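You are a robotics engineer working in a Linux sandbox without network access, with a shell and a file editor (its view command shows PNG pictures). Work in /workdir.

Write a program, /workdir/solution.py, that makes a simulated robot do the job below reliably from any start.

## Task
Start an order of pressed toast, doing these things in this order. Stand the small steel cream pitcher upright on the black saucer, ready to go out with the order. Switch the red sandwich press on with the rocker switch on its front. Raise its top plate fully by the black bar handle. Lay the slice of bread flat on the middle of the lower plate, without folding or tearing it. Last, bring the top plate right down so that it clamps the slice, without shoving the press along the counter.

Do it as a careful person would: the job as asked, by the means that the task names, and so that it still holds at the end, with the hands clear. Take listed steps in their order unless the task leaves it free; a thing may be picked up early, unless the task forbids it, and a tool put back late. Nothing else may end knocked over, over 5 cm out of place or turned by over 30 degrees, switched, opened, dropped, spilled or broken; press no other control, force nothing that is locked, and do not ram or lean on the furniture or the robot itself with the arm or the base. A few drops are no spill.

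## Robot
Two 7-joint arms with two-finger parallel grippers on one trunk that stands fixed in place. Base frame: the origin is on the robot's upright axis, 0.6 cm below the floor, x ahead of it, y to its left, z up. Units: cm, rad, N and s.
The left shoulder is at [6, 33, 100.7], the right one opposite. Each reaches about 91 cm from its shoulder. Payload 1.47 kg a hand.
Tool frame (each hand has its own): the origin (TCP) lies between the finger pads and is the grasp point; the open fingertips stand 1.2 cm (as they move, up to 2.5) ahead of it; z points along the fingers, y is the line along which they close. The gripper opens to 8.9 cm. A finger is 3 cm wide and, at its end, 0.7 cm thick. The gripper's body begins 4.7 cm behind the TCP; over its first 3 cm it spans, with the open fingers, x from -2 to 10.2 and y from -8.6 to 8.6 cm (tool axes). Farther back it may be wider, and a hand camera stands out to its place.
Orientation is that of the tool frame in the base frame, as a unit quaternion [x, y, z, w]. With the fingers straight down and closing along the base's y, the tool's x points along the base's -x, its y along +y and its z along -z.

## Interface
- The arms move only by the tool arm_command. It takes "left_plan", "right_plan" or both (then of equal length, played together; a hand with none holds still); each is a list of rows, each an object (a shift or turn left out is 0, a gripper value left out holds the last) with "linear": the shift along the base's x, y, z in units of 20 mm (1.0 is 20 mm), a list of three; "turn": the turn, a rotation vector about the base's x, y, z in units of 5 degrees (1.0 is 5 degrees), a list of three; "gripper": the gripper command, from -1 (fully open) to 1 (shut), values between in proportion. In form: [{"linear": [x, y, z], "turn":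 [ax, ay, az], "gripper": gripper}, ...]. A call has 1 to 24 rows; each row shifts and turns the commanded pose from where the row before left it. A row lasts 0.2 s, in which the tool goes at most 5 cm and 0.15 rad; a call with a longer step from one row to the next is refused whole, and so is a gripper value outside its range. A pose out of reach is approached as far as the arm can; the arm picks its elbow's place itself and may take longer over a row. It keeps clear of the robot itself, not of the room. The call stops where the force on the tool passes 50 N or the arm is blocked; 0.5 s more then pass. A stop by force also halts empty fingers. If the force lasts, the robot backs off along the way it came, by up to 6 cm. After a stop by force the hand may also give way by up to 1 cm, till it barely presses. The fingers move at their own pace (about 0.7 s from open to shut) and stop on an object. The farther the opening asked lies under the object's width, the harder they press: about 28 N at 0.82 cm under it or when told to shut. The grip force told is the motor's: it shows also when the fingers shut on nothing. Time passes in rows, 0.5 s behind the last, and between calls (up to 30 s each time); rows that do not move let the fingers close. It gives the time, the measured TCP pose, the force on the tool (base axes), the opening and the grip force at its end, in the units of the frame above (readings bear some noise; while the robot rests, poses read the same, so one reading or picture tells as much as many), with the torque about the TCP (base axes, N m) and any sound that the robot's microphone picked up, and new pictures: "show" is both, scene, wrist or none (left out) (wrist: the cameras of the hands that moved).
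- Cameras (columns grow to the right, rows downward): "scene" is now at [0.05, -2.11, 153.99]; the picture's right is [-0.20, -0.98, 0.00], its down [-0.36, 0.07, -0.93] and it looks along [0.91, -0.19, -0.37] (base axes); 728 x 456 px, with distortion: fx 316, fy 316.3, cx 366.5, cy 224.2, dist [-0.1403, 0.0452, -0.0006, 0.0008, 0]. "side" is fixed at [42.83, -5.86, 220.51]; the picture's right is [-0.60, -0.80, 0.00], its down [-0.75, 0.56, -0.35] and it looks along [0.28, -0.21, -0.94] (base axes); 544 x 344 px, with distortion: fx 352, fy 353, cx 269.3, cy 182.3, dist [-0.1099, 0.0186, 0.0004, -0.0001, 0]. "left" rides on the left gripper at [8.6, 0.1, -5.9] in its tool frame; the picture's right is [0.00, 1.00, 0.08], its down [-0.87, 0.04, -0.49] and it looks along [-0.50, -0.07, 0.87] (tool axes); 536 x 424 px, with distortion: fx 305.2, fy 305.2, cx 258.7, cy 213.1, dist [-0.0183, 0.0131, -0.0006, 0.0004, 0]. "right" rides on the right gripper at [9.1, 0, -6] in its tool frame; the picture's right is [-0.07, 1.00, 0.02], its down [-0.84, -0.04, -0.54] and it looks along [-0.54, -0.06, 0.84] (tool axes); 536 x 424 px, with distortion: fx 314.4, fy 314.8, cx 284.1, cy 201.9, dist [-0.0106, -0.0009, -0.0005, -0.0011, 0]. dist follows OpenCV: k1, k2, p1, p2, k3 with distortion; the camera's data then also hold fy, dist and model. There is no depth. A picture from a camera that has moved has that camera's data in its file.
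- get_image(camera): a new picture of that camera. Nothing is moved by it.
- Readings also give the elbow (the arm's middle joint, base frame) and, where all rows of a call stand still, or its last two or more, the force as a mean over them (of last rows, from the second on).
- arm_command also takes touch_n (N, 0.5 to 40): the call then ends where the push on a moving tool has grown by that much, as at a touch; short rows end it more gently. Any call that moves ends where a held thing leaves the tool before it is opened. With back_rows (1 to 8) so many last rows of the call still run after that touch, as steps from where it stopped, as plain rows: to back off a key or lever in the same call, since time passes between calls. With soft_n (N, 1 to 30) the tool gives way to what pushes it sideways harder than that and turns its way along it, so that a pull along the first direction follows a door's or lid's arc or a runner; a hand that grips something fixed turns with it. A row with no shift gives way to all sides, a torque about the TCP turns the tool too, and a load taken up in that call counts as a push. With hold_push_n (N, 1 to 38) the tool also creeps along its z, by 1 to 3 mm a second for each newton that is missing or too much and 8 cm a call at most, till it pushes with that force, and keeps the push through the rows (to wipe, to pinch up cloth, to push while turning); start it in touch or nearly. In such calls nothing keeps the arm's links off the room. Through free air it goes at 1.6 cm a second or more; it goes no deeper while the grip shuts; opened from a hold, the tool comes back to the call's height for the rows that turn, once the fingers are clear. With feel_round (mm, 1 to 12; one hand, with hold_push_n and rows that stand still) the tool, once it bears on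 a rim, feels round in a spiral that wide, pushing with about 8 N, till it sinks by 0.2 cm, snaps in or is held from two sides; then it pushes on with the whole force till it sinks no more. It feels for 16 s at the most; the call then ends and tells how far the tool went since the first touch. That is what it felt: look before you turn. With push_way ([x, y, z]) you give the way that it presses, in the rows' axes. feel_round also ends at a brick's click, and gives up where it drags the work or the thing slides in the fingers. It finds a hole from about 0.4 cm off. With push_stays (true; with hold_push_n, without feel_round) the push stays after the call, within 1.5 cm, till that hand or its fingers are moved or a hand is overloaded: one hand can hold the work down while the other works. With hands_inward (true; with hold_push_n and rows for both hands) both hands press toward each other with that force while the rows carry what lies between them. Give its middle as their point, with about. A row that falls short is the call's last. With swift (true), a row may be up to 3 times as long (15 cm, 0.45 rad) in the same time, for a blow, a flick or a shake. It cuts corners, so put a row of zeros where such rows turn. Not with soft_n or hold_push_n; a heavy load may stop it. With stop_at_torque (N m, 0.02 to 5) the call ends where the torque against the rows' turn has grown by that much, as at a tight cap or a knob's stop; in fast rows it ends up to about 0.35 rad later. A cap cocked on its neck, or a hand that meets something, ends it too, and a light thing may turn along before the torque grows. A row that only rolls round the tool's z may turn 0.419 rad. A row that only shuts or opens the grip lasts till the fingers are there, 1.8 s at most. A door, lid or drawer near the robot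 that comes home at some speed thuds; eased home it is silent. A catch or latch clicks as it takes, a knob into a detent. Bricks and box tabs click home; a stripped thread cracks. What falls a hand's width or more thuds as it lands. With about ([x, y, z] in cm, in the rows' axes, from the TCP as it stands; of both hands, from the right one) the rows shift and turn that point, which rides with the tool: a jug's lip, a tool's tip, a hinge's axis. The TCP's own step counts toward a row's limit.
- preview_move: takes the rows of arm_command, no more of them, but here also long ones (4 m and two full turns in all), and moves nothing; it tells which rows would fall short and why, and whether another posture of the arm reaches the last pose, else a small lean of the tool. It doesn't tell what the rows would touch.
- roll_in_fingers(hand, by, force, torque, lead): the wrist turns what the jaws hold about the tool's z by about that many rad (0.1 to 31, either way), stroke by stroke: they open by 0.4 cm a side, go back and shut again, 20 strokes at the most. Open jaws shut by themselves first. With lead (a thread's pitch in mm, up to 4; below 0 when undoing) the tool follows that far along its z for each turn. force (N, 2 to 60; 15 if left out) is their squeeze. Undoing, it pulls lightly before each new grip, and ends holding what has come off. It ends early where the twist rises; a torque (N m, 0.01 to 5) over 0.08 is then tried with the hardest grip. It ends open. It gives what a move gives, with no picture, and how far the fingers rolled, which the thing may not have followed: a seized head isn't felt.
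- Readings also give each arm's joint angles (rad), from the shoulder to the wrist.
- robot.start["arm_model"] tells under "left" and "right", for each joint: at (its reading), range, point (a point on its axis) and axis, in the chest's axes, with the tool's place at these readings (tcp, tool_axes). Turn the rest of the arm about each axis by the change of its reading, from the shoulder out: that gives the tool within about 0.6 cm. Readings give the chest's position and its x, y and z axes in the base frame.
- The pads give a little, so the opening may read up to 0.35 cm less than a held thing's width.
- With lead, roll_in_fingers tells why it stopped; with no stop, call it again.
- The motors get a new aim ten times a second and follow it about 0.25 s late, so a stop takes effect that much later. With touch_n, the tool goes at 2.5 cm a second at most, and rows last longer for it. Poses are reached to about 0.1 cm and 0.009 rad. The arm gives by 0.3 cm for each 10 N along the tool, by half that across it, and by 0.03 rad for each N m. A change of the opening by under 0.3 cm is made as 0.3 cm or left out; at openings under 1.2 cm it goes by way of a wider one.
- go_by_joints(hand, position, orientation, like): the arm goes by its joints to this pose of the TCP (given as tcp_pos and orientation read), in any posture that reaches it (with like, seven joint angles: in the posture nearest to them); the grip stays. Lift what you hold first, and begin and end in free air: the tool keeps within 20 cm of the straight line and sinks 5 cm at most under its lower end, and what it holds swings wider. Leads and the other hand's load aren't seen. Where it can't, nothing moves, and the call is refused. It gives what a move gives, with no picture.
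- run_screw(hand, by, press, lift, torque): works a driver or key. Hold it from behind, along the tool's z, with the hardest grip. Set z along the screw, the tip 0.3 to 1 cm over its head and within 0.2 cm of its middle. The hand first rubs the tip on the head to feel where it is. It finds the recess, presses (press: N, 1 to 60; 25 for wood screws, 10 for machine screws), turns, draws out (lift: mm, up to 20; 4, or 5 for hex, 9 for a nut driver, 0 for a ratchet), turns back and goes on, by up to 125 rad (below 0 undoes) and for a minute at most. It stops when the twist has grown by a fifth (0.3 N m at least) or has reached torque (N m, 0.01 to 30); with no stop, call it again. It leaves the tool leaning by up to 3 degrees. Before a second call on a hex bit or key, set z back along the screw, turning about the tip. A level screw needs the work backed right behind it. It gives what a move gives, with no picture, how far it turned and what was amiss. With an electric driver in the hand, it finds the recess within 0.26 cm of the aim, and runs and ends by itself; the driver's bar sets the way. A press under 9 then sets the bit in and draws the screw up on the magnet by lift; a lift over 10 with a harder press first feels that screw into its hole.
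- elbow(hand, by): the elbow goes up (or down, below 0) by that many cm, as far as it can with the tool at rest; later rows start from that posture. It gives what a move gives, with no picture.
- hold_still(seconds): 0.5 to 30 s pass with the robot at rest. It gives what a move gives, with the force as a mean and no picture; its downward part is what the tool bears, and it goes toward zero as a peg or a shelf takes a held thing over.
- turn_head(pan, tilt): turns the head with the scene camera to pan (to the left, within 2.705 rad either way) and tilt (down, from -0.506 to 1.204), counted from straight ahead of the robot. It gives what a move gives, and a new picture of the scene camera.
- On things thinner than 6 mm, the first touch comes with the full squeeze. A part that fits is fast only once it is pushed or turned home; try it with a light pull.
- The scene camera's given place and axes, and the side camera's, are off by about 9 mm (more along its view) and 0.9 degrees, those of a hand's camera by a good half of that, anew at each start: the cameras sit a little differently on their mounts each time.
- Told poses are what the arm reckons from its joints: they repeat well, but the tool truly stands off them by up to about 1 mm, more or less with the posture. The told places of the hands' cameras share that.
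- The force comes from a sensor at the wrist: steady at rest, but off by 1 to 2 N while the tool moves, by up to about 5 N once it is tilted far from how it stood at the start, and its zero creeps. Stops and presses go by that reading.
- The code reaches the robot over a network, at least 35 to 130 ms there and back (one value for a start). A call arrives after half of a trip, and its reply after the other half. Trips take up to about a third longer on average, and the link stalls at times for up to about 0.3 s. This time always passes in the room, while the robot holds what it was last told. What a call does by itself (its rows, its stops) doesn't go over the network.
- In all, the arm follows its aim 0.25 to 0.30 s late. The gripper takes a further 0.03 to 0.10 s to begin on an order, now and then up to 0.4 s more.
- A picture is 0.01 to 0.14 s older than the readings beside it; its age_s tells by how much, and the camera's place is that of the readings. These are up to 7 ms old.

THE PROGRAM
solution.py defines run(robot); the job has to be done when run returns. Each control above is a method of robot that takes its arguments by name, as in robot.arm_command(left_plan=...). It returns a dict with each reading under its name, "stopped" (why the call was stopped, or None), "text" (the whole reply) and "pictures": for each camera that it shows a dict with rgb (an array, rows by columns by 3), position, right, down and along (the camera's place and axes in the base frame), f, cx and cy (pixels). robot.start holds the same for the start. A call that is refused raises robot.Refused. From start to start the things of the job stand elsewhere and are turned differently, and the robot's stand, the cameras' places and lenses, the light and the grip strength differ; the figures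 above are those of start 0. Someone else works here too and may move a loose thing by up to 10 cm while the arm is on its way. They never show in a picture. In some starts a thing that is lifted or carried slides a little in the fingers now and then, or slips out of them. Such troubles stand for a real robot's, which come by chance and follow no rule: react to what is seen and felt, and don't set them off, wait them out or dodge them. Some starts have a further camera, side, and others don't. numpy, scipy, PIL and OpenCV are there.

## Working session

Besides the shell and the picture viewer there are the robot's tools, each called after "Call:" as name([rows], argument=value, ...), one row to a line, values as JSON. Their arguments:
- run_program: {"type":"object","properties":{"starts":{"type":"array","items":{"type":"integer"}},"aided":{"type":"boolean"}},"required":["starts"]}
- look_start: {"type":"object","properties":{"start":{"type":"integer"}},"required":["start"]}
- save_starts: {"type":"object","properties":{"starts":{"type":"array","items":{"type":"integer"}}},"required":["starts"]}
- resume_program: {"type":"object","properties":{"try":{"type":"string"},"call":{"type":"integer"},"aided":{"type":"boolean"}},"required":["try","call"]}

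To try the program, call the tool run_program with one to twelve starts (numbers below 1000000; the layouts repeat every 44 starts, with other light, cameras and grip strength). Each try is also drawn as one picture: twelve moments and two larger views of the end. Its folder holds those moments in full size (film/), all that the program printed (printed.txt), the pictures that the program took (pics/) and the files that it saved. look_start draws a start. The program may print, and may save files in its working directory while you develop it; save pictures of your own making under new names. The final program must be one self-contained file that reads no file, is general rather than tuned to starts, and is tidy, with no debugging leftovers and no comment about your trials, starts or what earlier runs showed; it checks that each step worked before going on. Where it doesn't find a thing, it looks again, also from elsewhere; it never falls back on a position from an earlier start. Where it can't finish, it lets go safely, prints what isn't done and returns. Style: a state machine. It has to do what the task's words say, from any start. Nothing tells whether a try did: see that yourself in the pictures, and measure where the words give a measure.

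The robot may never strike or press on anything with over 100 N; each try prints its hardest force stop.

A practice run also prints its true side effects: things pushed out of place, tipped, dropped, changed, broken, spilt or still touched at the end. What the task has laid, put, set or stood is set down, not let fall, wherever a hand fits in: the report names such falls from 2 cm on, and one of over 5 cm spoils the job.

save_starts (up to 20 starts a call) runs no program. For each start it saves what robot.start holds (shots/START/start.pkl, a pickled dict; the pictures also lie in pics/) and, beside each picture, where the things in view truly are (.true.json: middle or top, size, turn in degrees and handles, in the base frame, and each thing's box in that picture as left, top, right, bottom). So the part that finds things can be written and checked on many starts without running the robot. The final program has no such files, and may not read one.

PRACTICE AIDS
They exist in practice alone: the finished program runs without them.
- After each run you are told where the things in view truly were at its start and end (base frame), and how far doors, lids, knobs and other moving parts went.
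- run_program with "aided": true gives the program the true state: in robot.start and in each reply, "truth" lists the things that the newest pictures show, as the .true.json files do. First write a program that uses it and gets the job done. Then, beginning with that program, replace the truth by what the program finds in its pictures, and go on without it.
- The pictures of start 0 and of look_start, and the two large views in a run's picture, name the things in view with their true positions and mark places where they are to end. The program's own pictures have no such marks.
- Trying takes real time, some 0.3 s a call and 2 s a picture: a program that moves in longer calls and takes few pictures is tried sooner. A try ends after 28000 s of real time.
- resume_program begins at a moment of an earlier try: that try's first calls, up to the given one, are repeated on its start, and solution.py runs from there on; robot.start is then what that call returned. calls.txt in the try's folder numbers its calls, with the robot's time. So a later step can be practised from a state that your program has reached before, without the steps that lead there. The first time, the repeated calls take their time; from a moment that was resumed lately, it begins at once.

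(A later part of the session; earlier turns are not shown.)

```bash
cd /workdir && cat src/h_job.py
```

```text
# ---------------------------------------------------------------- the job

HAND_CAMERA = np.array([8.8, 0.0, -6.0])
SHUT_TIPS = np.array([(x, y, lead(0) - 0.1) for x in (-1.4, 1.4) for y in (-0.6, 0.6)])
PITCHER_FREE, PITCHER_HELD, CARRIED = 8.5, 5.2, SAUCER_HEIGHT + 2.1
BAR_FREE, BAR_CAGED, BAR_HELD = 4.2, 2.7, 1.8
BREAD_PUSHED, BREAD_FREE, BREAD_HELD, BREAD_LOOSE = 4.5, 4.0, 0.92, 2.2
OVERHANG, SLICE_SEEN = 3.7, 0.72
HELD_ABOVE, STRETCHED_ABOVE = 60.0, 92.0
BAR_SIDES, BAR_REACH = (0, -6.5, 6.5), 92.0
GIVE_IN_PULL = 0.55


def by_lower_tip(tip, heading, pitch, roll, opening):
    """The pose of a hand on its side whose lower finger has the end of its pad at that point."""
    axes = tool_frame(heading, pitch, roll)
    return tip - axes @ (0, np.sign(roll) * opening / 2, lead(opening)), axes


def by_bar(press, side, low, high, roll, skew, short, angle):
    """The pose of a hand that has one finger under the bar and one over it. Near the top it bears
    down a little, since a press that is lifted off its feet swings round."""
    axes = tool_frame(press.yaw, low + (high - low) * angle / FULLY_RAISED, roll) @ turn((0, 1, 0), skew)
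    return (press.world(swung(BAR + (0, side, 0), angle)) - np.interp(angle, (45, HELD_ABOVE), (0.5, short)) * axes[:, 2]
            - np.interp(angle, (HELD_ABOVE, STRETCHED_ABOVE), (0, 0.4)) * UP), axes


def in_sight(eye, target, solids):
    line = target + np.linspace(0.1, 1, 20)[:, None] * (eye - target)
    return all(solid(line).min() > 0.4 for solid in solids.values())


def apart(a, b):
    return float(np.linalg.norm((a.at - b.at)[:2]))


def around(place, far, step):
    return place.at + grid((-far, far), (-far, far), step)


class Job:
    """The state machine. A check state looks at how a step stands, and names either the state that
    works at it or the next step's check. After the work, done or given up, the same check comes again."""

    STEPS = ("the pitcher is not on the saucer", "the press is not switched on", "the top plate was not raised",
             "the slice is not on the lower plate", "the top plate is not down on the slice")
    PATIENCE = 10

    def __init__(self, robot):
        self.body = Body(robot)
        self.eyes = Eyes(self.body)
        self.kitchen = Kitchen()
        self.gaze = np.array(robot.start["head pan, tilt"])
        self.visits = collections.Counter()
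        self.done = 0

    def run(self):
        checks = {self.align: self.survey, self.feel_counter: self.align, self.move_pitcher: self.check_pitcher,
                  self.shift_press: self.check_raised, self.draw_press: self.check_raised,
                  self.raise_plate: self.check_raised, self.slide_to_edge: self.check_slice,
                  self.lay_slice: self.check_slice, self.centre_slice: self.check_slice,
                  self.lower_plate: self.check_lowered}
        state = self.survey
        state = resumed(self) or state #DBG
        while state and self.visits[state] < self.PATIENCE:
            self.visits[state] += 1
            entered(self,state) #DBG
            state = self.attempt(state, checks.get(state, state))
            if D.get('tr',0)>=4: return #DBG
        if self.body.busy:
            self.attempt(self.stand_back, None)
        if state:
            print("Not done: " + "; ".join(self.STEPS[self.done:]) + ".")
        else:
            print("Done: the pitcher is on the saucer, and the press is on and shut on the slice.")

    def attempt(self, state, otherwise):
        """Runs a state, and gives the next one."""
        try:
            return state()
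        except (Trouble, self.body.robot.Refused) as trouble:
            print(f"{state.__name__}: {trouble}")
            troubled() #DBG
            return otherwise

    def stand_back(self):
        self.body.park(self.kitchen.solids())

    # ------------------------------------------------------------ looking

    def overview(self):
        """Pictures from the head, with the arms out of the way: straight at the work first, then round it."""
        if self.body.busy:
            self.stand_back()
        for aside in ((0, 0), (0.35, 0), (-0.35, 0), (0, 0.3)):
            there = np.abs(self.gaze + aside - self.body.now["head pan, tilt"]).max() < 0.03
            yield self.eyes.head(None if there else self.gaze + aside)

    def see_press(self):
        """Looks round for the press and the counter's edge; gives the picture that shows them."""
        for view in self.overview():
            press, counter = find_press(view)
            found('press',press); found('counter',counter); print('   merit',press_merit(view, press)) #DBG
            if press_merit(view, press) > 0.2 and counter.score > 0.4:
                self.kitchen.press, self.kitchen.counter = press, counter
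                return view
        raise Trouble("the press is not to be seen")

    def seek(self, name, find, enough):
        for view in self.overview():
            place = find(view)
            found(name,place) #DBG
            if place.score > enough:
                return place
        raise Trouble(f"the {name} is not to be seen")

    def look_at(self, target, distance, hands=HANDS):
        """A picture from a hand's camera, from well above the target."""
        ways = []
        for aside, down, farther in itertools.product(range(-90, 91, 15), (80, 70, 60, 50), (0, 5)):
            heading = self.kitchen.counter.yaw + aside
            axes = tool_frame(heading, down - 22)
            eye = target - (distance + farther) * tool_frame(heading, down)[:, 2]
            ways.append((abs(aside) / 200 + abs(down - 72) / 30 + farther / 30, [(eye - axes @ HAND_CAMERA, axes)], (aside, down)))
        return self.eyes.hand(self.body.choose(ways, [(OPEN, self.kitchen.solids(), ())], hands)[0])

    def beside_press(self, depth, along, step):
        """Spots on the counter: so far in from its edge, and so far to the left of the press."""
        counter = self.kitchen.counter
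        return counter.world(grid(depth, counter.local(self.kitchen.press.world(PLATE))[1] + np.array(along), step))

    def find_obstacles(self, view):
        kitchen = self.kitchen
        kettle = locate(view, kettle_shape, self.beside_press((30, 52), (20, 70), 1.5), 1.2)
        kitchen.kettle = find_dial(view, kettle, kitchen.counter)
        bowl = locate(view, bowl_shape, self.beside_press((3, 35), (-55, -18), 1), 0.8)
        kitchen.bowl = bowl if bowl.score > 0.4 else None
        found('kettle',kitchen.kettle); found('bowl',bowl) #DBG

    def find_saucer(self, view, spots=None):
        spots = self.beside_press((2, 42), (15, 75), 1.2) if spots is None else spots
        spots[:, 2] = self.kitchen.height
        return locate(view, saucer_shape, spots, 0.8)

    def find_pitcher(self, view, spots=None):
        """The pitcher stands on the counter or, somewhat higher, on the saucer."""
        spots = self.beside_press((2, 45), (12, 70), 0.7) if spots is None else spots
        spots[:, 2] = self.kitchen.height + SAUCER_FLOOR * (np.linalg.norm((spots - self.kitchen.saucer.at)[:, :2], axis=1) < 6)
        pitcher = locate(view, pitcher_shape, spots, 0.5)
        pitcher.yaw, pitcher.clarity = find_ear(view, pitcher)
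        pitcher.axes = turn(UP, pitcher.yaw)
        return pitcher

    def find_bread(self, view, spots=None):
        """The slice lies on the counter or on the lower plate."""
        spots = self.beside_press((-1, 40), (-15, 65), 1.1) if spots is None else spots
        spots[:, 2] = self.kitchen.height + PLATE[2] * self.over_plate(spots)
        places = candidates(view, bread_shape, spots, 0.7, np.arange(0, 180, 22.5), (3, 3, 0, 15))
        return max((measure_bread(view, measure_bread(view, place)) if place.score > 0.25 else place for place in places),
                   key=lambda place: place.score)

    def over_plate(self, points):
        return (np.abs(self.kitchen.press.local(points) - PLATE)[..., :2] < (11, 15)).all(-1)

    def find_press_again(self, view, raised):
        press = self.kitchen.press
        return locate(view, plate_shape if raised else press_shape, around(press, 12, 1.2), 1,
                      press.yaw + np.arange(-24, 25, 6), (3, 3, 0, 10))

    def measure_press(self, height_known=True):
        view = self.look_at(self.kitchen.press.world((-17, 0, 10)), 32)
        press = self.find_press_again(view, self.kitchen.raised)
        if not height_known:
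            press = range_press(view, press)
        found('press',press) #DBG
        if press.score < 0.45:
            raise Trouble("the hand's camera does not find the press")
        return press

    def see_plate(self):
        """Tells from the head whether the top plate lies shut, stands balanced or leans on its stop."""
        for view in self.overview():
            top = view.read(view.red, self.kitchen.press.world(grid((-20, -6), (-10, 11), 2) + 12 * UP))
            shut = np.mean(top > 0.6) > 0.45
            press = self.find_press_again(view, not shut)
            fits = {0.0: press.score} if shut else {
                angle: refine(view, lambda v, p: press_shape(v, p, angle)[1:], press, 1.5, (0.5, 0.5, 0.3, 0)).score
                for angle in (BALANCED, FULLY_RAISED)}
            print('   plate %.2f %.2f'%(np.mean(top > 0.6),press.score),np.array(list(fits.values()))) #DBG
            if max(fits.values()) > 0.27:
                self.kitchen.raised = max(fits, key=fits.get)
                return
        raise Trouble("the top plate is neither up nor down")

    # ------------------------------------------------------------ states

    def survey(self):
        """Finds the press and the room round it, and takes the arms out of the head's view.
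        If the press could only be guessed at behind an arm, this is done anew."""
        kitchen = self.kitchen
        try:
            view = self.see_press()
        except Trouble:
            view = next(self.overview())
            kitchen.press, kitchen.counter = guess_press(view)
        self.find_obstacles(view)
        kitchen.saucer = self.find_saucer(view)
        sights = np.vstack([self.beside_press((0, 61), (-35, 56), 30), self.raised_bar()])
        for hand in HANDS:
            self.body.settle(hand, kitchen.solids(), view.at, sights)
        sight = self.beside_press((20, 21), (12, 13), 1)[0] - view.at
        self.gaze = np.array([np.arctan2(sight[1], sight[0]), np.arcsin(-unit(sight)[2]) - 0.1])
        return self.align if kitchen.press.score else self.survey

    def align(self):
        """Measures the press with a hand's camera, and corrects the head's camera by it."""
        kitchen, eyes = self.kitchen, self.eyes
        eyes.as_seen = eyes.as_it_is
        view = self.see_press()
        self.find_obstacles(view)
        seen, press = kitchen.press, self.measure_press(height_known=False)
        if apart(press, seen) > 5:
            seen = refine(view, press_shape, press, 3, (2, 2, 2, 3))
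            if seen.score < 0.3:
                raise Trouble("the cameras disagree about the press")
        eyes.as_seen, eyes.as_it_is, kitchen.press = seen, press, press
        eyes.correct(view)
        kitchen.counter = find_counter(view, press)
        self.find_obstacles(view)
        kitchen.saucer = self.find_saucer(view)
        kitchen.pitcher, kitchen.bread = self.find_pitcher(view), self.find_bread(view)
        return self.feel_counter

    def feel_counter(self):
        """Touches the counter's top and its front edge, at a free spot near the slice."""
        kitchen, body, counter = self.kitchen, self.body, self.kitchen.counter
        slice_x, slice_y, _ = counter.local(kitchen.bread.at)
        inward, ways = counter.axes[:, 0], []
        for along, aside, pitch, roll in itertools.product(range(-36, 37, 6), (-30, 0, 30), (50, 65), (90, -90)):
            if np.hypot(along, slice_x - 3.5) > 12:
                axes = tool_frame(counter.yaw + aside, pitch, roll)
                tips = SHUT_TIPS @ axes.T
                foremost = (tips @ inward).max() * inward + tips[:, 2].min() * UP
                poses = [(counter.world((x, slice_y + along, z)) - foremost, axes)
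                         for x, z in ((1, 8), (3.5, 1.2), (-3, 1.2), (-3, -1.6), (-3, 8))]
                ways.append((abs(along) / 40 + abs(aside) / 100, poses, (along, aside, pitch)))
        hand, poses, _ = body.choose(ways, [(0, kitchen.solids(), ())] * 5)
        try:
            body.move(hand, poses[1:2], step=2)
            top = self.touch(hand, -UP, 2.4)
            body.move(hand, poses[1:4], step=1.5)
            edge = self.touch(hand, inward, 6)
            body.move(hand, poses[3:4])
        finally:
            body.glide(hand, poses[4:])
        rise = top[2] - kitchen.height
        print('   felt',top[2],rise,counter.local(edge)) #DBG
        if rise > 0.7:
            raise Trouble("something lay under the fingers")
        counter.at = counter.world((counter.local(edge)[0], 0, rise))
        kitchen.press = Place(kitchen.press.at + rise * UP, kitchen.press.yaw)
        return self.check_pitcher

    def touch(self, hand, way, far, step=0.17):
        """Goes that way with shut fingers till they touch; gives their leading corner."""
        body = self.body
        if not body.glide(hand, body.shifted(hand, far * way), step=step, touch_n=2.5):
            raise Trouble("the fingers touched nothing")
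        position, axes = body.pose(hand)
        tips = position + SHUT_TIPS @ axes.T
        return tips[(tips @ way).argmax()]

    def check_pitcher(self):
        """Measures saucer and pitcher from above; the pitcher has to stand upright in the saucer's middle."""
        kitchen = self.kitchen
        if min(kitchen.saucer.score, kitchen.pitcher.score) < 0.35:
            kitchen.saucer = self.seek("saucer", self.find_saucer, 0.35)
            kitchen.pitcher = self.seek("pitcher", self.find_pitcher, 0.35)
        view = self.look_at((kitchen.saucer.at + kitchen.pitcher.at) / 2 + 5 * UP, 24 + apart(kitchen.saucer, kitchen.pitcher) / 3)
        kitchen.saucer = self.find_saucer(view, around(kitchen.saucer, 11, 0.8))
        kitchen.pitcher = self.find_pitcher(view, around(kitchen.pitcher, 11, 0.5))
        kettle = find_dial(view, kitchen.kettle, kitchen.counter)
        if kettle.clarity > 0.75:
            kitchen.kettle = kettle
        found('saucer',kitchen.saucer); found('pitcher',kitchen.pitcher); print('   dial',kettle,kettle.clarity) #DBG
        if min(kitchen.saucer.score, kitchen.pitcher.score) < 0.35:
            raise Trouble("the hand's camera does not find both pitcher and saucer")
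        if apart(kitchen.saucer, kitchen.pitcher) > 1.6:
            return self.move_pitcher
        self.done = 1
        return self.switch_on

    def pitcher_ways(self):
        """Ways to take the pitcher beside its ear, draw it out along the press and stand it on the saucer."""
        kitchen, pitcher, saucer, ways = self.kitchen, self.kitchen.pitcher, self.kitchen.saucer, []
< truncated lines 296-460 >
...ys = self.kitchen.solids, np.linspace(self.kitchen.raised, end, 5), []
        easy = itertools.product(sides, (20, 35, 50), (-15, 0, 10, 25, 40), (90, -90), (0, -15, 15, -35, 35), (0.5, 1.4))
        stretched = itertools.product(sides, (20,), (-15, -8, -2), (90, -90), range(-48, 49, 6), (1.9, 2.3))
        for style in itertools.chain(easy, stretched):
            side, low, high, _, skew, short = style
            grasp = functools.partial(by_bar, self.kitchen.press, *style)
            poses = [grasp(angle) for angle in angles]
            before, after = [(position - 6 * axes[:, 2], axes) for position, axes in (poses[0], poses[-1])]
            ways.append(((low - high + abs(skew) + 3 * abs(side)) / 100 + 2 * short, [before, *poses, after], grasp))
        return ways, ([(BAR_FREE, solids(), ()), (BAR_FREE, solids(), ("bar",))]
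                      + [(BAR_CAGED, solids(max(a, b)), ("bar",)) for a, b in zip(angles, angles[1:])]
                      + [(BAR_FREE, solids(end), ("bar",))])

    @contextlib.contextmanager
    def holding_bar(self, end, sides=BAR_SIDES):
        """Takes the bar in a grasp that can bring the top plate to that angle; afterwards lets go and draws back."""
        body = self.body
        hand, poses, grasp = body.choose(*self.bar_ways(end, sides))
        try:
            body.move(hand, poses[1:2], step=0.5, touch_n=6)
            body.grip(hand, BAR_HELD)
            self.check_hold(hand, 1.95, 2.7)
            yield hand, grasp
        finally:
            body.grip(hand, BAR_FREE)
            body.glide(hand, body.shifted(hand, -6 * body.aim[hand][1][:, 2]), step=1.2)

    def bar_angle(self, hand, grasp):
        return min(np.arange(0, 100.5, 0.5), key=lambda angle: np.linalg.norm(grasp(angle)[0] - self.body.aim[hand][0]))

    def swing(self, hand, grasp, end):
        """Low down the plate's weight keeps the bar on the lower finger, and the grip is loose; higher up the
        bar is held, and pressed lightly toward the hinge so that the press stays on its feet."""
        body = self.body
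        now = self.bar_angle(hand, grasp)
        stops = np.unique(np.clip((0, HELD_ABOVE, STRETCHED_ABOVE, FULLY_RAISED), *sorted((now, end))))[::1 if now < end else -1]
        for a, b in zip(stops, stops[1:]):
            body.grip(hand, BAR_HELD if max(a, b) > HELD_ABOVE else BAR_CAGED)
            push = {}
            if HELD_ABOVE < max(a, b) <= STRETCHED_ABOVE:
                self.check_hold(hand, 1.95, 2.7)
                push = {"hold_push_n": 1.5, "push_way": [0, 0, -1]}
            body.move(hand, map(grasp, np.linspace(a, b, int(abs(b - a) / 2.5) + 2)[1:]), **push)
            peek(self,hand,'arc'); print('   arc',a,b,D['T'].get('sandwich press plate',{}).get('now'),body.force(hand)@self.kitchen.press.axes,body.aim[hand][0]-grasp(b)[0]) #DBG

    def swing_plate(self, end):
        """Swings the top plate to that angle. Should that fail where the plate would fall, it is eased down before letting go."""
        with self.holding_bar(end) as (hand, grasp):
            try:
                self.swing(hand, grasp, end)
            except Trouble:
                now = self.bar_angle(hand, grasp)
                if min(now, end) < BALANCED + 8:
                    self.body.grip(hand, BAR_CAGED)
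                    self.body.glide(hand, map(grasp, np.linspace(now, RESTING, int(now / 2.5) + 2)), touch_n=15)
                raise
        self.kitchen.raised = FULLY_RAISED * (end > BALANCED)

    def raise_plate(self):
        """Past its balance the plate leans back onto its stop, should the arm not reach all the way with ease."""
        self.swing_plate(min(98, 96 - 2 * self.overreach(0)))
        return self.check_raised

    def check_slice(self):
        """Measures the slice from above; it has to lie spread out in the middle of the lower plate."""
        kitchen = self.kitchen
        if kitchen.bread.score < SLICE_SEEN:
            kitchen.bread = self.seek("slice", self.find_bread, SLICE_SEEN)
        view = self.look_at(kitchen.bread.at, 26)
        if self.over_plate(kitchen.bread.at):
            press = self.find_press_again(view, True)
            found('press',press) #DBG
            kitchen.press = press if press.score > 0.55 else self.measure_press()
        bread = kitchen.bread = self.find_bread(view, around(kitchen.bread, 11, 0.9))
        found('slice',bread) #DBG
        if bread.score < SLICE_SEEN:
            raise Trouble("the hand's camera does not find the slice")
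        if not self.over_plate(bread.at):
            return self.lay_slice if self.overhangs(bread) else self.slide_to_edge
        if apart(bread, Place(kitchen.press.world(PLATE))) > 1.6:
            return self.centre_slice
        if bread.half.min() < 4.3:
            raise Trouble("the slice does not lie spread out")
        self.done = 4
        return self.lower_plate

    def overhangs(self, bread):
        """Whether the slice lies square to the counter's edge, and far enough over it to be pinched."""
        counter = self.kitchen.counter
        return (abs(wrap(bread.yaw - counter.yaw, 90)) < 12 and bread.half.mean() - counter.local(bread.at)[0] > OVERHANG - 0.5
                and bool(self.body.plan(*self.carry_ways(bread))))

    def slide(self, goals, forward):
        """Slides the slice to one of these (cost, place) with two fingertips resting on it that far ahead of its middle."""
        kitchen, body, bread = self.kitchen, self.body, self.kitchen.bread
        solids, ways = kitchen.solids(), []

        def poses_for(start, goal, heading, pitch):
            spin = turn(UP, wrap(start.yaw - goal.yaw, 180))
            axes = tool_frame(heading, pitch)
            offset = forward + (BREAD_THICKNESS - 0.35 + 1.2 * cos(pitch)) * UP - lead(BREAD_PUSHED) * axes[:, 2]
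            first, last = (start.at + spin @ offset, spin @ axes), (goal.at + offset, axes)
            return [(first[0] - 12 * first[1][:, 2], first[1]), first, last, (last[0] - 12 * axes[:, 2], axes)]

        for (cost, goal), heading, pitch in itertools.product(goals, kitchen.counter.yaw + np.arange(-180, 180, 30), (90, 75, 60)):
            ways.append((cost + (90 - pitch) / 20 + abs(sin(heading - kitchen.counter.yaw)), poses_for(bread, goal, heading, pitch), (goal, heading, pitch)))
        hand, _, style = body.choose(ways, [(BREAD_PUSHED, solids, ("counter", "press"))] * 4)
        seen = self.find_bread(self.eyes.hand(hand), around(bread, 5, 0.8))
        found('slice',seen) #DBG
        if seen.score < SLICE_SEEN or apart(seen, bread) > 2.5 or abs(wrap(seen.yaw - bread.yaw, 90)) > 20:
            raise Trouble("the slice is not where it was")
        poses = poses_for(Place(seen.at, bread.yaw + wrap(seen.yaw - bread.yaw, 90)), *style)
        try:
            body.move(hand, [poses[0], (poses[1][0] + 1.5 * UP, poses[1][1])], step=2.5)
            body.glide(hand, poses[1:2], step=0.4, touch_n=5)
            body.move(hand, poses[2:3], step=1, swing=0.1)
            print('   slid',body.force(hand)) #DBG
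        finally:
            body.glide(hand, body.shifted(hand, UP) + body.shifted(hand, poses[3][0] - poses[2][0]), step=2.5)
        kitchen.bread = self.find_bread(self.eyes.hand(hand), around(style[0], 5, 0.8))
        found('slice',kitchen.bread) #DBG
        if kitchen.bread.score < SLICE_SEEN or apart(kitchen.bread, style[0]) > 1.5:
            raise Trouble("the slice did not follow the fingers")

    def gap_round(self, crust):
        """How near these points of the slice come to the things on the counter."""
        solids = self.kitchen.solids()
        return min(solids[name](crust).min() for name in ("press", "saucer", "kettle"))

    def carry_ways(self, bread):
        """Ways to pinch the slice where it overhangs the edge and to lay it on the plate, and their stages."""
        kitchen, counter = self.kitchen, self.kitchen.counter
        depth, along, _ = counter.local(bread.at)
        half = bread.half[int(abs(wrap(bread.yaw - counter.yaw, 180)) > 45)]
        solids, crust, ways = kitchen.solids(), bread.world(slab(UP, bread.half, 1.5)), []
        room = next(far for far in range(8) if far == 7 or self.gap_round(crust + (far + 2) * counter.axes[:, 0]) < 0)
        for aside, pitch, roll, turned, inward in itertools.product(range(-45, 46, 15), (20, 28), (90, -90), range(-75, 76, 15), {room, min(room, 3)}):
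            heading, laying = counter.yaw + aside, kitchen.press.yaw + turned
            ahead, onward = level(heading), level(laying)
            under, scooped = (0.1 + OVERHANG * sin(pitch)) * UP, 5.6 * sin(pitch) * (UP + 0.2 * ahead)
            tip = counter.world((-0.25 - 1.5 * abs(sin(aside)), along - 2.5 * sin(aside), 0))
            inside = tip + inward * counter.axes[:, 0]
            middle = (bread.at - tip) @ turn(UP, heading) + (0.1, 0, 0)
            free = middle[0] + half * (1 + 0.3 * abs(sin(2 * aside)))
            far_edge = kitchen.press.world(PLATE) - turn(UP, laying) @ middle + free * onward

            def lowered(slope, opening=BREAD_HELD, shift=0):
                return by_lower_tip(far_edge + free * (sin(slope) * UP - cos(slope) * onward) + shift,
                                    laying, np.interp(slope, (6, 68), (39, 55)), roll, opening)

            poses = [by_lower_tip(tip - 4 * ahead + 8 * UP, heading, 35, roll, BREAD_FREE),
                     by_lower_tip(tip - 4.5 * ahead - under, heading, pitch, roll, BREAD_FREE),
                     by_lower_tip(tip - under, heading, pitch, roll, BREAD_FREE),
                     by_lower_tip(tip + scooped, heading, pitch, roll, BREAD_FREE),
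                     by_lower_tip(tip + scooped, heading, pitch, roll, BREAD_HELD),
                     by_lower_tip(inside + 4 * UP, heading, 36, roll, BREAD_HELD),
                     by_lower_tip(inside + (free + 1.5) * UP + 5.5 * ahead, heading, 56, roll, BREAD_HELD),
                     by_lower_tip(inside + (free + 8) * UP + 8 * counter.axes[:, 0], heading, 56, roll, BREAD_HELD),
                     lowered(68, shift=2.5 * UP), lowered(68), lowered(48), lowered(27), lowered(6),
                     lowered(6, BREAD_LOOSE), lowered(6, BREAD_LOOSE, -3.5 * onward), lowered(6, BREAD_LOOSE, 8 * UP - 6.5 * onward)]
            ways.append(((aside / 25) ** 2 + (pitch - 20) / 12 + abs(turned - aside) / 150 - inward / 5, poses, (aside, pitch, roll, turned, inward)))
        return ways, ([(BREAD_FREE, solids, ("counter",))] * 4 + [(BREAD_HELD, solids, ("counter", "press"))] * 9
                      + [(BREAD_LOOSE, solids, ("press",))] * 3)

    def slide_to_edge(self):
        """The slice is too limp to be taken across; it is slid partly over the edge, to be taken by its faces."""
        kitchen, counter = self.kitchen, self.kitchen.counter
        bread, goals = kitchen.bread, []
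        for along, side in itertools.product((0, -3, 3, -6, 6), (0, 1)):
            goal = Place(counter.world((bread.half[side] - OVERHANG, counter.local(bread.at)[1] + along, 0)), counter.yaw + 90 * side)
            goal.half, spin = bread.half, wrap(goal.yaw - bread.yaw, 180)
            crusts = np.array([Place(bread.at + part * (goal.at - bread.at), bread.yaw + part * spin).world(slab(UP, bread.half, 1.5))
                               for part in np.linspace(0.2, 1, 9)])
            if abs(spin) < 60:
                goals.append((abs(along) / 20 + abs(spin) / 60 + 2 * np.exp(-self.gap_round(crusts)), goal))
        planned = ((cost + plan[0], goal) for cost, goal in sorted(goals, key=lambda g: g[0])
                   for plan in self.body.plan(*self.carry_ways(goal))[:1])
        self.slide(list(itertools.islice(planned, 3)), 1.0 * counter.axes[:, 0])
        return self.lay_slice

    def lay_slice(self):
        """Scoops the overhang up till it lies flat on the lower finger and pinches it, pushes the slice back
        from the edge, lifts it till it hangs, lands its far edge on the plate and lowers the rest."""
        kitchen, body = self.kitchen, self.body
        hand, poses, _ = body.choose(*self.carry_ways(kitchen.bread))
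        seen = self.find_bread(self.eyes.hand(hand), around(kitchen.bread, 4, 0.8))
        found('slice',seen) #DBG
        if seen.score < SLICE_SEEN or apart(seen, kitchen.bread) > 1.5:
            raise Trouble("the slice is not where it was")
        self.pinch(hand, poses[:5])
        for k, step in zip(range(5, 9), (1, 1, 2, 2)):
            stopped = body.glide(hand, [poses[k]], step=step, swing=0.07 * step)
            if k==6: peek(self,hand,'up') #DBG
            if stopped or body.squeeze(hand) < 0.3:
                self.put_slice_down(hand, poses[k - 1:4:-1] + [(poses[5][0] - 2.2 * UP, poses[5][1])])
                raise Trouble(stopped or "the slice is not between the fingers")
        self.put_slice_down(hand, poses[9:13])
        kitchen.bread.at = kitchen.press.world(PLATE)
        return self.check_slice

    def pinch(self, hand, poses):
        """Takes the overhang between the fingers, a little tighter each time till it is held."""
        body, (above, before, under, scooped, shut) = self.body, poses
        try:
            body.move(hand, [before], step=1.5)
            body.glide(hand, [under], step=0.5, touch_n=4)
            body.move(hand, [(under[0] + 2 * UP, under[1]), scooped], step=0.6)
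        except Trouble:
            body.glide(hand, [before, above], step=1)
            raise
        for opening in BREAD_HELD - np.array([0, 0.12, 0.24]):
            body.glide(hand, [shut], opening=BREAD_LOOSE)
            body.grip(hand, opening)
            body.grip(hand, opening)
            peek(self,hand,'shut') #DBG
            if body.squeeze(hand) > 1.4:
                return

    def put_slice_down(self, hand, poses):
        """Goes down through these poses, opens the upper finger, and draws the lower one out from under the slice."""
        body = self.body
        for pose in poses:
            if body.glide(hand, [pose], step=0.8):
                body.glide(hand, [pose], step=0.8, touch_n=5)
        _, closing, ahead = body.aim[hand][1].T
        back, upper = -level(bearing(ahead)), np.sign(closing[2]) * closing
        body.glide(hand, body.shifted(hand, (BREAD_LOOSE - BREAD_HELD) / 2 * upper), opening=BREAD_LOOSE)
        body.glide(hand, body.shifted(hand, 3.5 * back), step=0.6)
        body.glide(hand, body.shifted(hand, 3 * back + 8 * UP), step=2)

    def centre_slice(self):
        self.slide([(0, Place(self.kitchen.press.world(PLATE), self.kitchen.bread.yaw))], np.zeros(3))
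        return self.check_slice

    def lower_plate(self):
        self.swing_plate(RESTING)
        return self.check_lowered

    def check_lowered(self):
        self.see_plate()
        if self.kitchen.raised:
            self.kitchen.press = self.measure_press()
            return self.lower_plate
        self.done = 5
        return None


def run(robot):
    Job(robot).run()
```

```bash
cd /workdir && sed -n 296,462p src/h_job.py
```

```text
        lift = (kitchen.height + CARRIED - pitcher.at[2]) * UP
        out = lift - min(apart(pitcher, saucer) / 4, 6) * kitchen.press.axes[:, 0]
        for aside, pitch, height in itertools.product(range(-90, 91, 6), range(30, 91, 7), (6.6, 7.4, 8.2, 9.0)):
            axes = tool_frame(kitchen.counter.yaw + aside, pitch)
            start, end, back = pitcher.at + height * UP, saucer.at + (height + SAUCER_FLOOR) * UP, (10 - height) * UP - 5 * axes[:, 2]
            stops = (start + back, start, start + lift, start + out, saucer.at + (height + CARRIED) * UP, end, end + back)
            ear = abs(level(pitcher.yaw) @ axes[:, 1])
            ways.append((abs(pitch - 45) / 100 + 3 * ear ** 12 + (height - 6.6) ** 2 / 2, [(stop, axes) for stop in stops], (aside, pitch, height)))
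        solids, others = kitchen.solids(), kitchen.solids(without=("pitcher", "ear"))
        return ways, ([(PITCHER_FREE, solids, ()), (PITCHER_FREE, solids, ("pitcher",))]
                      + [(2 * PITCHER_RIM, others, ())] * 4 + [(PITCHER_FREE, others, ())])

    def move_pitcher(self):
        """Carries the pitcher low over the counter, and sets it down by touch."""
        kitchen, body, pitcher, saucer = self.kitchen, self.body, self.kitchen.pitcher, self.kitchen.saucer
        hand, (above, at, raised, out, over, _, _), _ = body.choose(*self.pitcher_ways())
        seen = self.find_pitcher(self.eyes.hand(hand), around(pitcher, 3, 0.4))
        found('pitcher',seen) #DBG
        if seen.score < 0.3 or apart(seen, pitcher) > 0.9:
            raise Trouble("the pitcher is not where it was")
        if abs(wrap(seen.yaw - pitcher.yaw)) > 15 and seen.clarity > pitcher.clarity:
            kitchen.pitcher = seen
            return self.move_pitcher
        if body.glide(hand, [at], step=0.5, touch_n=5):
            body.glide(hand, [above])
            raise Trouble("the fingers met something on the way to the pitcher")
        body.grip(hand, PITCHER_HELD)
        try:
            self.check_hold(hand, 5.8, 7.8)
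            body.move(hand, [raised, out, over], step=1.2)
            self.check_hold(hand, 5.8, 7.8)
            if not self.land_on_saucer(hand, above[0] - at[0]):
                body.move(hand, [over, out, raised], step=1.2)
                raise Trouble("the saucer is not where it was")
        except Trouble:
            self.set_down(hand)
            raise
        finally:
            pitcher.at = np.r_[body.pose(hand)[0][:2], kitchen.height + SAUCER_FLOOR]
            body.grip(hand, PITCHER_FREE)
            body.glide(hand, body.shifted(hand, above[0] - at[0]), step=1.2)
        return self.check_pitcher

    def set_down(self, hand):
        """Lowers the pitcher, if it is still held, till it stands; gives how far that was."""
        body, height = self.body, self.body.pose(hand)[0][2]
        if body.opening(hand) > 5.8:
            body.glide(hand, body.shifted(hand, -(CARRIED + 0.5) * UP), step=0.2, touch_n=3)
        return height - body.pose(hand)[0][2]

    def land_on_saucer(self, hand, back):
        """Follows the saucer if it shows elsewhere, and sets the pitcher down; tells whether it stands on the saucer."""
        kitchen, body, saucer = self.kitchen, self.body, self.kitchen.saucer
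        view = self.eyes.hand(hand, empty=False)
        view.hide(saucer.at + (CARRIED + np.array([2.5, 5, 7.5]))[:, None] * UP, [4.2] * 3)
        seen = self.find_saucer(view, around(saucer, 11, 0.8))
        found('saucer',seen) #DBG
        there = seen.score > 0.15 and apart(seen, saucer) < 1.0
        if seen.score > 0.3 and not there:
            kitchen.saucer, shift = seen, seen.at - saucer.at
            poses = [body.shifted(hand, way)[0] for way in (shift, shift - CARRIED * UP, shift - CARRIED * UP + back)]
            if not body.can_go(hand, poses, [(PITCHER_FREE, kitchen.solids(without=("pitcher", "ear")), ())] * 4):
                return False
            body.move(hand, poses[:1], step=1.2)
        sunk=self.set_down(hand); print('   sunk',round(sunk-(CARRIED - SAUCER_FLOOR),2)) #DBG
        return sunk < CARRIED - SAUCER_FLOOR / 2 or there #DBG
        return self.set_down(hand) < CARRIED - SAUCER_FLOOR / 2 or there

    def check_hold(self, hand, least, most):
        if not least < self.body.opening(hand) < most:
            raise Trouble("the fingers do not hold what they should")

    def reach_to_push(self, spots, heading, watched=None):
        """Readies the corner of a fingertip to push the press toward that heading, at the first of
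        these spots if it can; gives the hand and its poses."""
        press, solids, ways = self.kitchen.press, self.kitchen.solids(), []
        inward = level(heading)
        screens = {name: solids[name] for name in ("bar", "right stay", "left stay", "top plate")}
        for spot, aside, pitch, roll in itertools.product(spots, range(-60, 61, 10), range(15, 61, 5), range(-120, 121, 15)):
            axes = tool_frame(heading + aside, pitch, roll)
            tips = SHUT_TIPS @ axes.T
            second, first = np.argsort(tips @ inward)[-2:]
            touching = press.world(spot) - tips[first]
            away = touching - inward - 7 * axes[:, 2]
            if (tips[first] - tips[second]) @ inward > 0.3 and (
                    watched is None or in_sight(away + axes @ HAND_CAMERA, press.world(watched), screens)):
                poses = [(away, axes), (touching - inward, axes), (touching + 0.2 * inward, axes)]
                ways.append((np.linalg.norm(spot - spots[0]), poses, (aside, pitch, roll)))
        return self.body.choose(ways, [(0, solids, ())] + [(0, solids, ("press", "top plate"))] * 2)[:2]

    def switch_on(self):
        """Touches the lower half of the rocker, and pushes it a little deeper each time till the lamp is lit."""
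        body = self.body
        press = self.kitchen.press = self.measure_press()
        hand, (away, near, _) = self.reach_to_push([ROCKER], press.yaw, LAMP)
        for depth in (0.3, 0.5, 0.8, None):
            if lamp_is_lit(self.eyes.hand(hand), press):
                self.done = 2
                return self.check_raised
            if depth is None:
                raise Trouble("the lamp does not light")
            try:
                body.move(hand, [near], step=0.5, touch_n=5)
                self.touch(hand, press.axes[:, 0], 1.9, 0.1)
                body.glide(hand, body.shifted(hand, depth * press.axes[:, 0]), step=0.1)
                print('   pushed',depth,body.force(hand)@press.axes,(body.pose(hand)[0]-near[0])@press.axes) #DBG
                body.move(hand, [near])
            finally:
                body.glide(hand, [away])

    def check_raised(self):
        kitchen = self.kitchen
        self.see_plate()
        kitchen.press = self.measure_press()
        print('   headroom',kitchen.headroom().round(1),'overreach',self.overreach(0).round(1)) #DBG
        if not kitchen.raised and kitchen.headroom() < 2.5 and self.visits[self.shift_press] < 3:
            kitchen.counter.at = find_tray(self.look_at(kitchen.counter.world((38, 8, 0)), 40), kitchen.counter)
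            print('   headroom',kitchen.headroom().round(1),'knob',kitchen.counter.local(D['T'].get('oat ring knob',{}).get('pivot',UP))) #DBG
            if kitchen.headroom() < 0.1:
                return self.shift_press
        if not kitchen.raised and self.overreach(0) > 0.25 and self.visits[self.draw_press] < 2:
            return self.draw_press
        if kitchen.raised < FULLY_RAISED:
            return self.raise_plate
        self.done = 3
        return self.check_slice

    def shift_press(self):
        """Where the top plate would strike the dispenser, the press's back is first eased aside by the little
        that frees it. Under that load the hand lags behind its aim, so it goes by its readings."""
        body, press = self.body, self.kitchen.press
        left, far = press.axes[:, 1], min(0.4 - self.kitchen.headroom(), 2.5) / 1.2
        hand, (away, near, _) = self.reach_to_push(RIGHT_FLANK, press.yaw + 90)
        try:
            body.move(hand, [near], step=0.5, touch_n=5)
            self.touch(hand, left, 2.2)
            touched = body.pose(hand)[0]
            while (body.pose(hand)[0] - touched) @ left < far:
                if np.linalg.norm(body.force(hand)) > 30:
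                    raise Trouble("the press does not give")
                body.move(hand, body.shifted(hand, 0.2 * left), lag=3.5)
                print('   ease',far,(body.pose(hand)[0]-touched)@press.axes,body.force(hand)@press.axes) #DBG
        finally:
            body.glide(hand, [near, away], step=1.5)
        return self.check_raised

    def raised_bar(self):
        return self.kitchen.press.world(swung(BAR + xyz(0, BAR_SIDES, 0), FULLY_RAISED))

    def overreach(self, nearer):
        """By how much the raised bar would be beyond both hands' reach, were the press that much nearer."""
        bar = self.raised_bar() - nearer * self.kitchen.press.axes[:, 0]
        return min(np.linalg.norm(bar - arm.shoulder, axis=1).min() for arm in self.body.arms.values()) - BAR_REACH

    def draw_press(self):
        """Where the bar could not be fetched down again, the press is first drawn nearer by the little that is lacking."""
        body, nearer = self.body, min(np.arange(0.3, 3.1, 0.1), key=lambda nearer: abs(self.overreach(nearer)))
        with self.holding_bar(0, sides=(0,)) as (hand, _):
            body.move(hand, body.shifted(hand, -(nearer + GIVE_IN_PULL) * self.kitchen.press.axes[:, 0]), step=0.2, touch_n=30)
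            print('   drawn',nearer,body.force(hand)) #DBG
        return self.check_raised

    def bar_ways(self, end, sides=BAR_SIDES):
        """Ways to take the bar and to bring the top plate to that angle, and their stages."""
        solids, angles, ways = self.kitchen.solids, np.linspace(self.kitchen.raised, end, 5), []
        easy = itertools.product(sides, (20, 35, 50), (-15, 0, 10, 25, 40), (90, -90), (0, -15, 15, -35, 35), (0.5, 1.4))
        stretched = itertools.product(sides, (20,), (-15, -8, -2), (90, -90), range(-48, 49, 6), (1.9, 2.3))
```

```bash
cd /workdir && grep -n "switch_on" runs/042_start112/log.txt | head -2; sed -n 1,60p runs/042_start112/log.txt | cut -c1-170; cat t15.py; grep -n "ROCKER\|LAMP" src/*.py | cut -c1-200
```

```text
44:== switch_on call 38 t 75.7 real 101
59:switch_on: the lamp does not light
== survey call 0 t 0.0 real 0
   found press <[ 68.85 -65.3   91.32] -29.3> 0.30  err [ 7.45 -5.   -0.83] -0.1
   found counter <[ 29.07 -49.17  91.32] -43.1> 0.84  
   merit 0.29198042321154793
   found kettle <[102.02 -39.81  91.32] 101.9> 0.00  
   found bowl <[ 22.66 -60.21  91.32] -0.0> 0.15  err [-0.44  4.59 -0.88] -0.0
   rest left 0.23 30.0 13.0 [-0.23 -0.33  0.18  1.77  0.    1.29  0.  ]
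   rest right 3.48 2.6 4.0 [ 0.6  -0.45  0.02  1.42  0.    1.6   0.  ]
== align call 5 t 12.6 real 16
   found press <[ 60.92 -60.81  92.46] -29.0> 0.59  err [-0.48 -0.51  0.31] 0.2
   found counter <[ 16.04 -61.6   92.46] -43.1> 0.94  
   merit 0.483572471967853
   found kettle <[100.06 -39.66  92.46] 100.9> 0.00  
   found bowl <[ 22.48 -65.6   92.46] -0.0> 0.99  err [-0.62 -0.8   0.26] -0.0
   chose right 0.22 [(0, 70)] [-0.48 -0.98  0.21  2.32 -0.14  1.12  0.47]
   fingers right [-0.02 -0.15 -0.46] 0.79
   found press <[ 61.42 -60.26  92.08] -29.4> 0.77  err [ 0.02  0.04 -0.07] -0.2
   found kettle <[100.68 -39.32  92.08] 100.6> 0.00  
   found bowl <[ 22.96 -64.84  92.08] -0.0> 0.99  err [-0.14 -0.04 -0.12] -0.0
== feel_counter call 9 t 19.5 real 28
   chose right 1.33 [(12, 0, 50)] [-1.35 -0.66  1.64  1.9   0.02  0.87 -0.41]
   stopped: stopped in row 9 (right hand): TOUCH [array([-0.4,  0.2,  0.8])]
   stopped: stopped in row 20 (right hand): TOUCH [array([-0.3,  0.4,  0.4])]
   felt 92.23118331530515 0.15618104976820746 [-0.13 61.69 -0.78]
== check_pitcher call 18 t 39.5 real 51
   chose right 0.17 [(0, 70)] [-1.73 -0.5   1.79  1.45 -0.11  1.11  0.99]
   fingers right [-0.04 -0.18 -0.41] 0.79
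   found saucer <[ 79.27 -18.34  92.23] -0.0> 0.61  err [0.27 0.06 0.03] -0.0
   found pitcher <[ 71.08 -42.59  92.23] 48.0> 0.55  err [-0.1  -0.02  0.03] -1.0
   dial <[100.68 -39.32  92.08] 101.6> 1.0987796
== move_pitcher call 21 t 43.4 real 57
   chose right 3.7 [(78, 65, 8.2)] [-0.94  0.47  0.88  1.43 -0.06  1.07 -0.76]
   fingers right [-0.05 -0.13 -0.42] 0.74
   found pitcher <[ 71.26 -42.63  92.23] 48.0> 0.78  err [ 0.08 -0.06  0.03] -1.0
   found saucer <[ 78.95 -18.55  92.23] 0.0> 0.58  err [-0.05 -0.15  0.03] -0.0
   stopped: stopped in row 19 (right hand): TOUCH [array([-0.6, -0.1, -1.6])]
   sunk -0.06
== check_pitcher call 33 t 69.7 real 93
   chose right 0.28 [(15, 70)] [-1.79 -0.63  1.9   1.51  0.09  0.85  0.81]
   fingers right [-0.04 -0.12 -0.43] 0.82
   found saucer <[ 79.24 -18.4   92.23] 0.0> 0.57  err [0.24 0.   0.03] -0.0
   found pitcher <[ 79.51 -18.35  93.13] 48.0> 0.58  err [0.22 0.02 0.03] -1.0
   dial <[100.68 -39.32  92.08] 141.6> 0.045722816
== switch_on call 38 t 75.7 real 101
   chose right 0.25 [(0, 70)] [-0.45 -0.96  0.21  2.32 -0.16  1.12  0.52]
   fingers right [-0.03 -0.18 -0.4 ] 0.8
   found press <[ 61.39 -60.25  92.23] -29.3> 0.62  err [-0.01  0.05  0.08] -0.1
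   chose right 9.25 [(30, 55, -45)] [-1.61 -0.22  0.17  2.31 -2.41 -1.11  0.54]
   lamp 23.572487 0.0
   stopped: stopped in row 12 (right hand): TOUCH [array([-1.2,  0.6,  0. ])]
   pushed 0.3 [-7.13  0.24  0.7 ] [ 1.05 -0.    0.01]
   lamp 22.771606 0.0
   stopped: stopped in row 11 (right hand): TOUCH [array([-1.5,  0.7,  0.2])]
   pushed 0.5 [-11.12  -1.43   0.2 ] [ 1.1  -0.13 -0.03]
   lamp 12.051468 0.0
   stopped: stopped in row 11 (right hand): TOUCH [array([-1.4,  0.9,  0.1])]
   pushed 0.8 [-13.41  -1.45   1.5 ] [ 1.29 -0.03  0.09]
   lamp 26.829857 0.0
switch_on: the lamp does not light
== switch_on call 65 t 120.2 real 162
from lib import *
fs=sum([sorted(glob.glob(a)) for a in sys.argv[1:]],[])
mont([label(pickle.load(open(f,'rb'))['rgb'][:,:,::-1].copy(),f[5:-4].replace('_start',':'),400) for f in fs],3,400,316)
src/c_world.py:15:ROCKER = np.array([-25.67, -11.0, 2.1])
src/c_world.py:16:LAMP = np.array([-24.9, -8.6, 2.8])
src/f_find.py:197:    spots = LAMP + grid((-0.9, 1), (-0.9, 1), 0.1)[:, [2, 0, 1]]
src/h_job.py:390:        hand, (away, near, _) = self.reach_to_push([ROCKER], press.yaw, LAMP)
```

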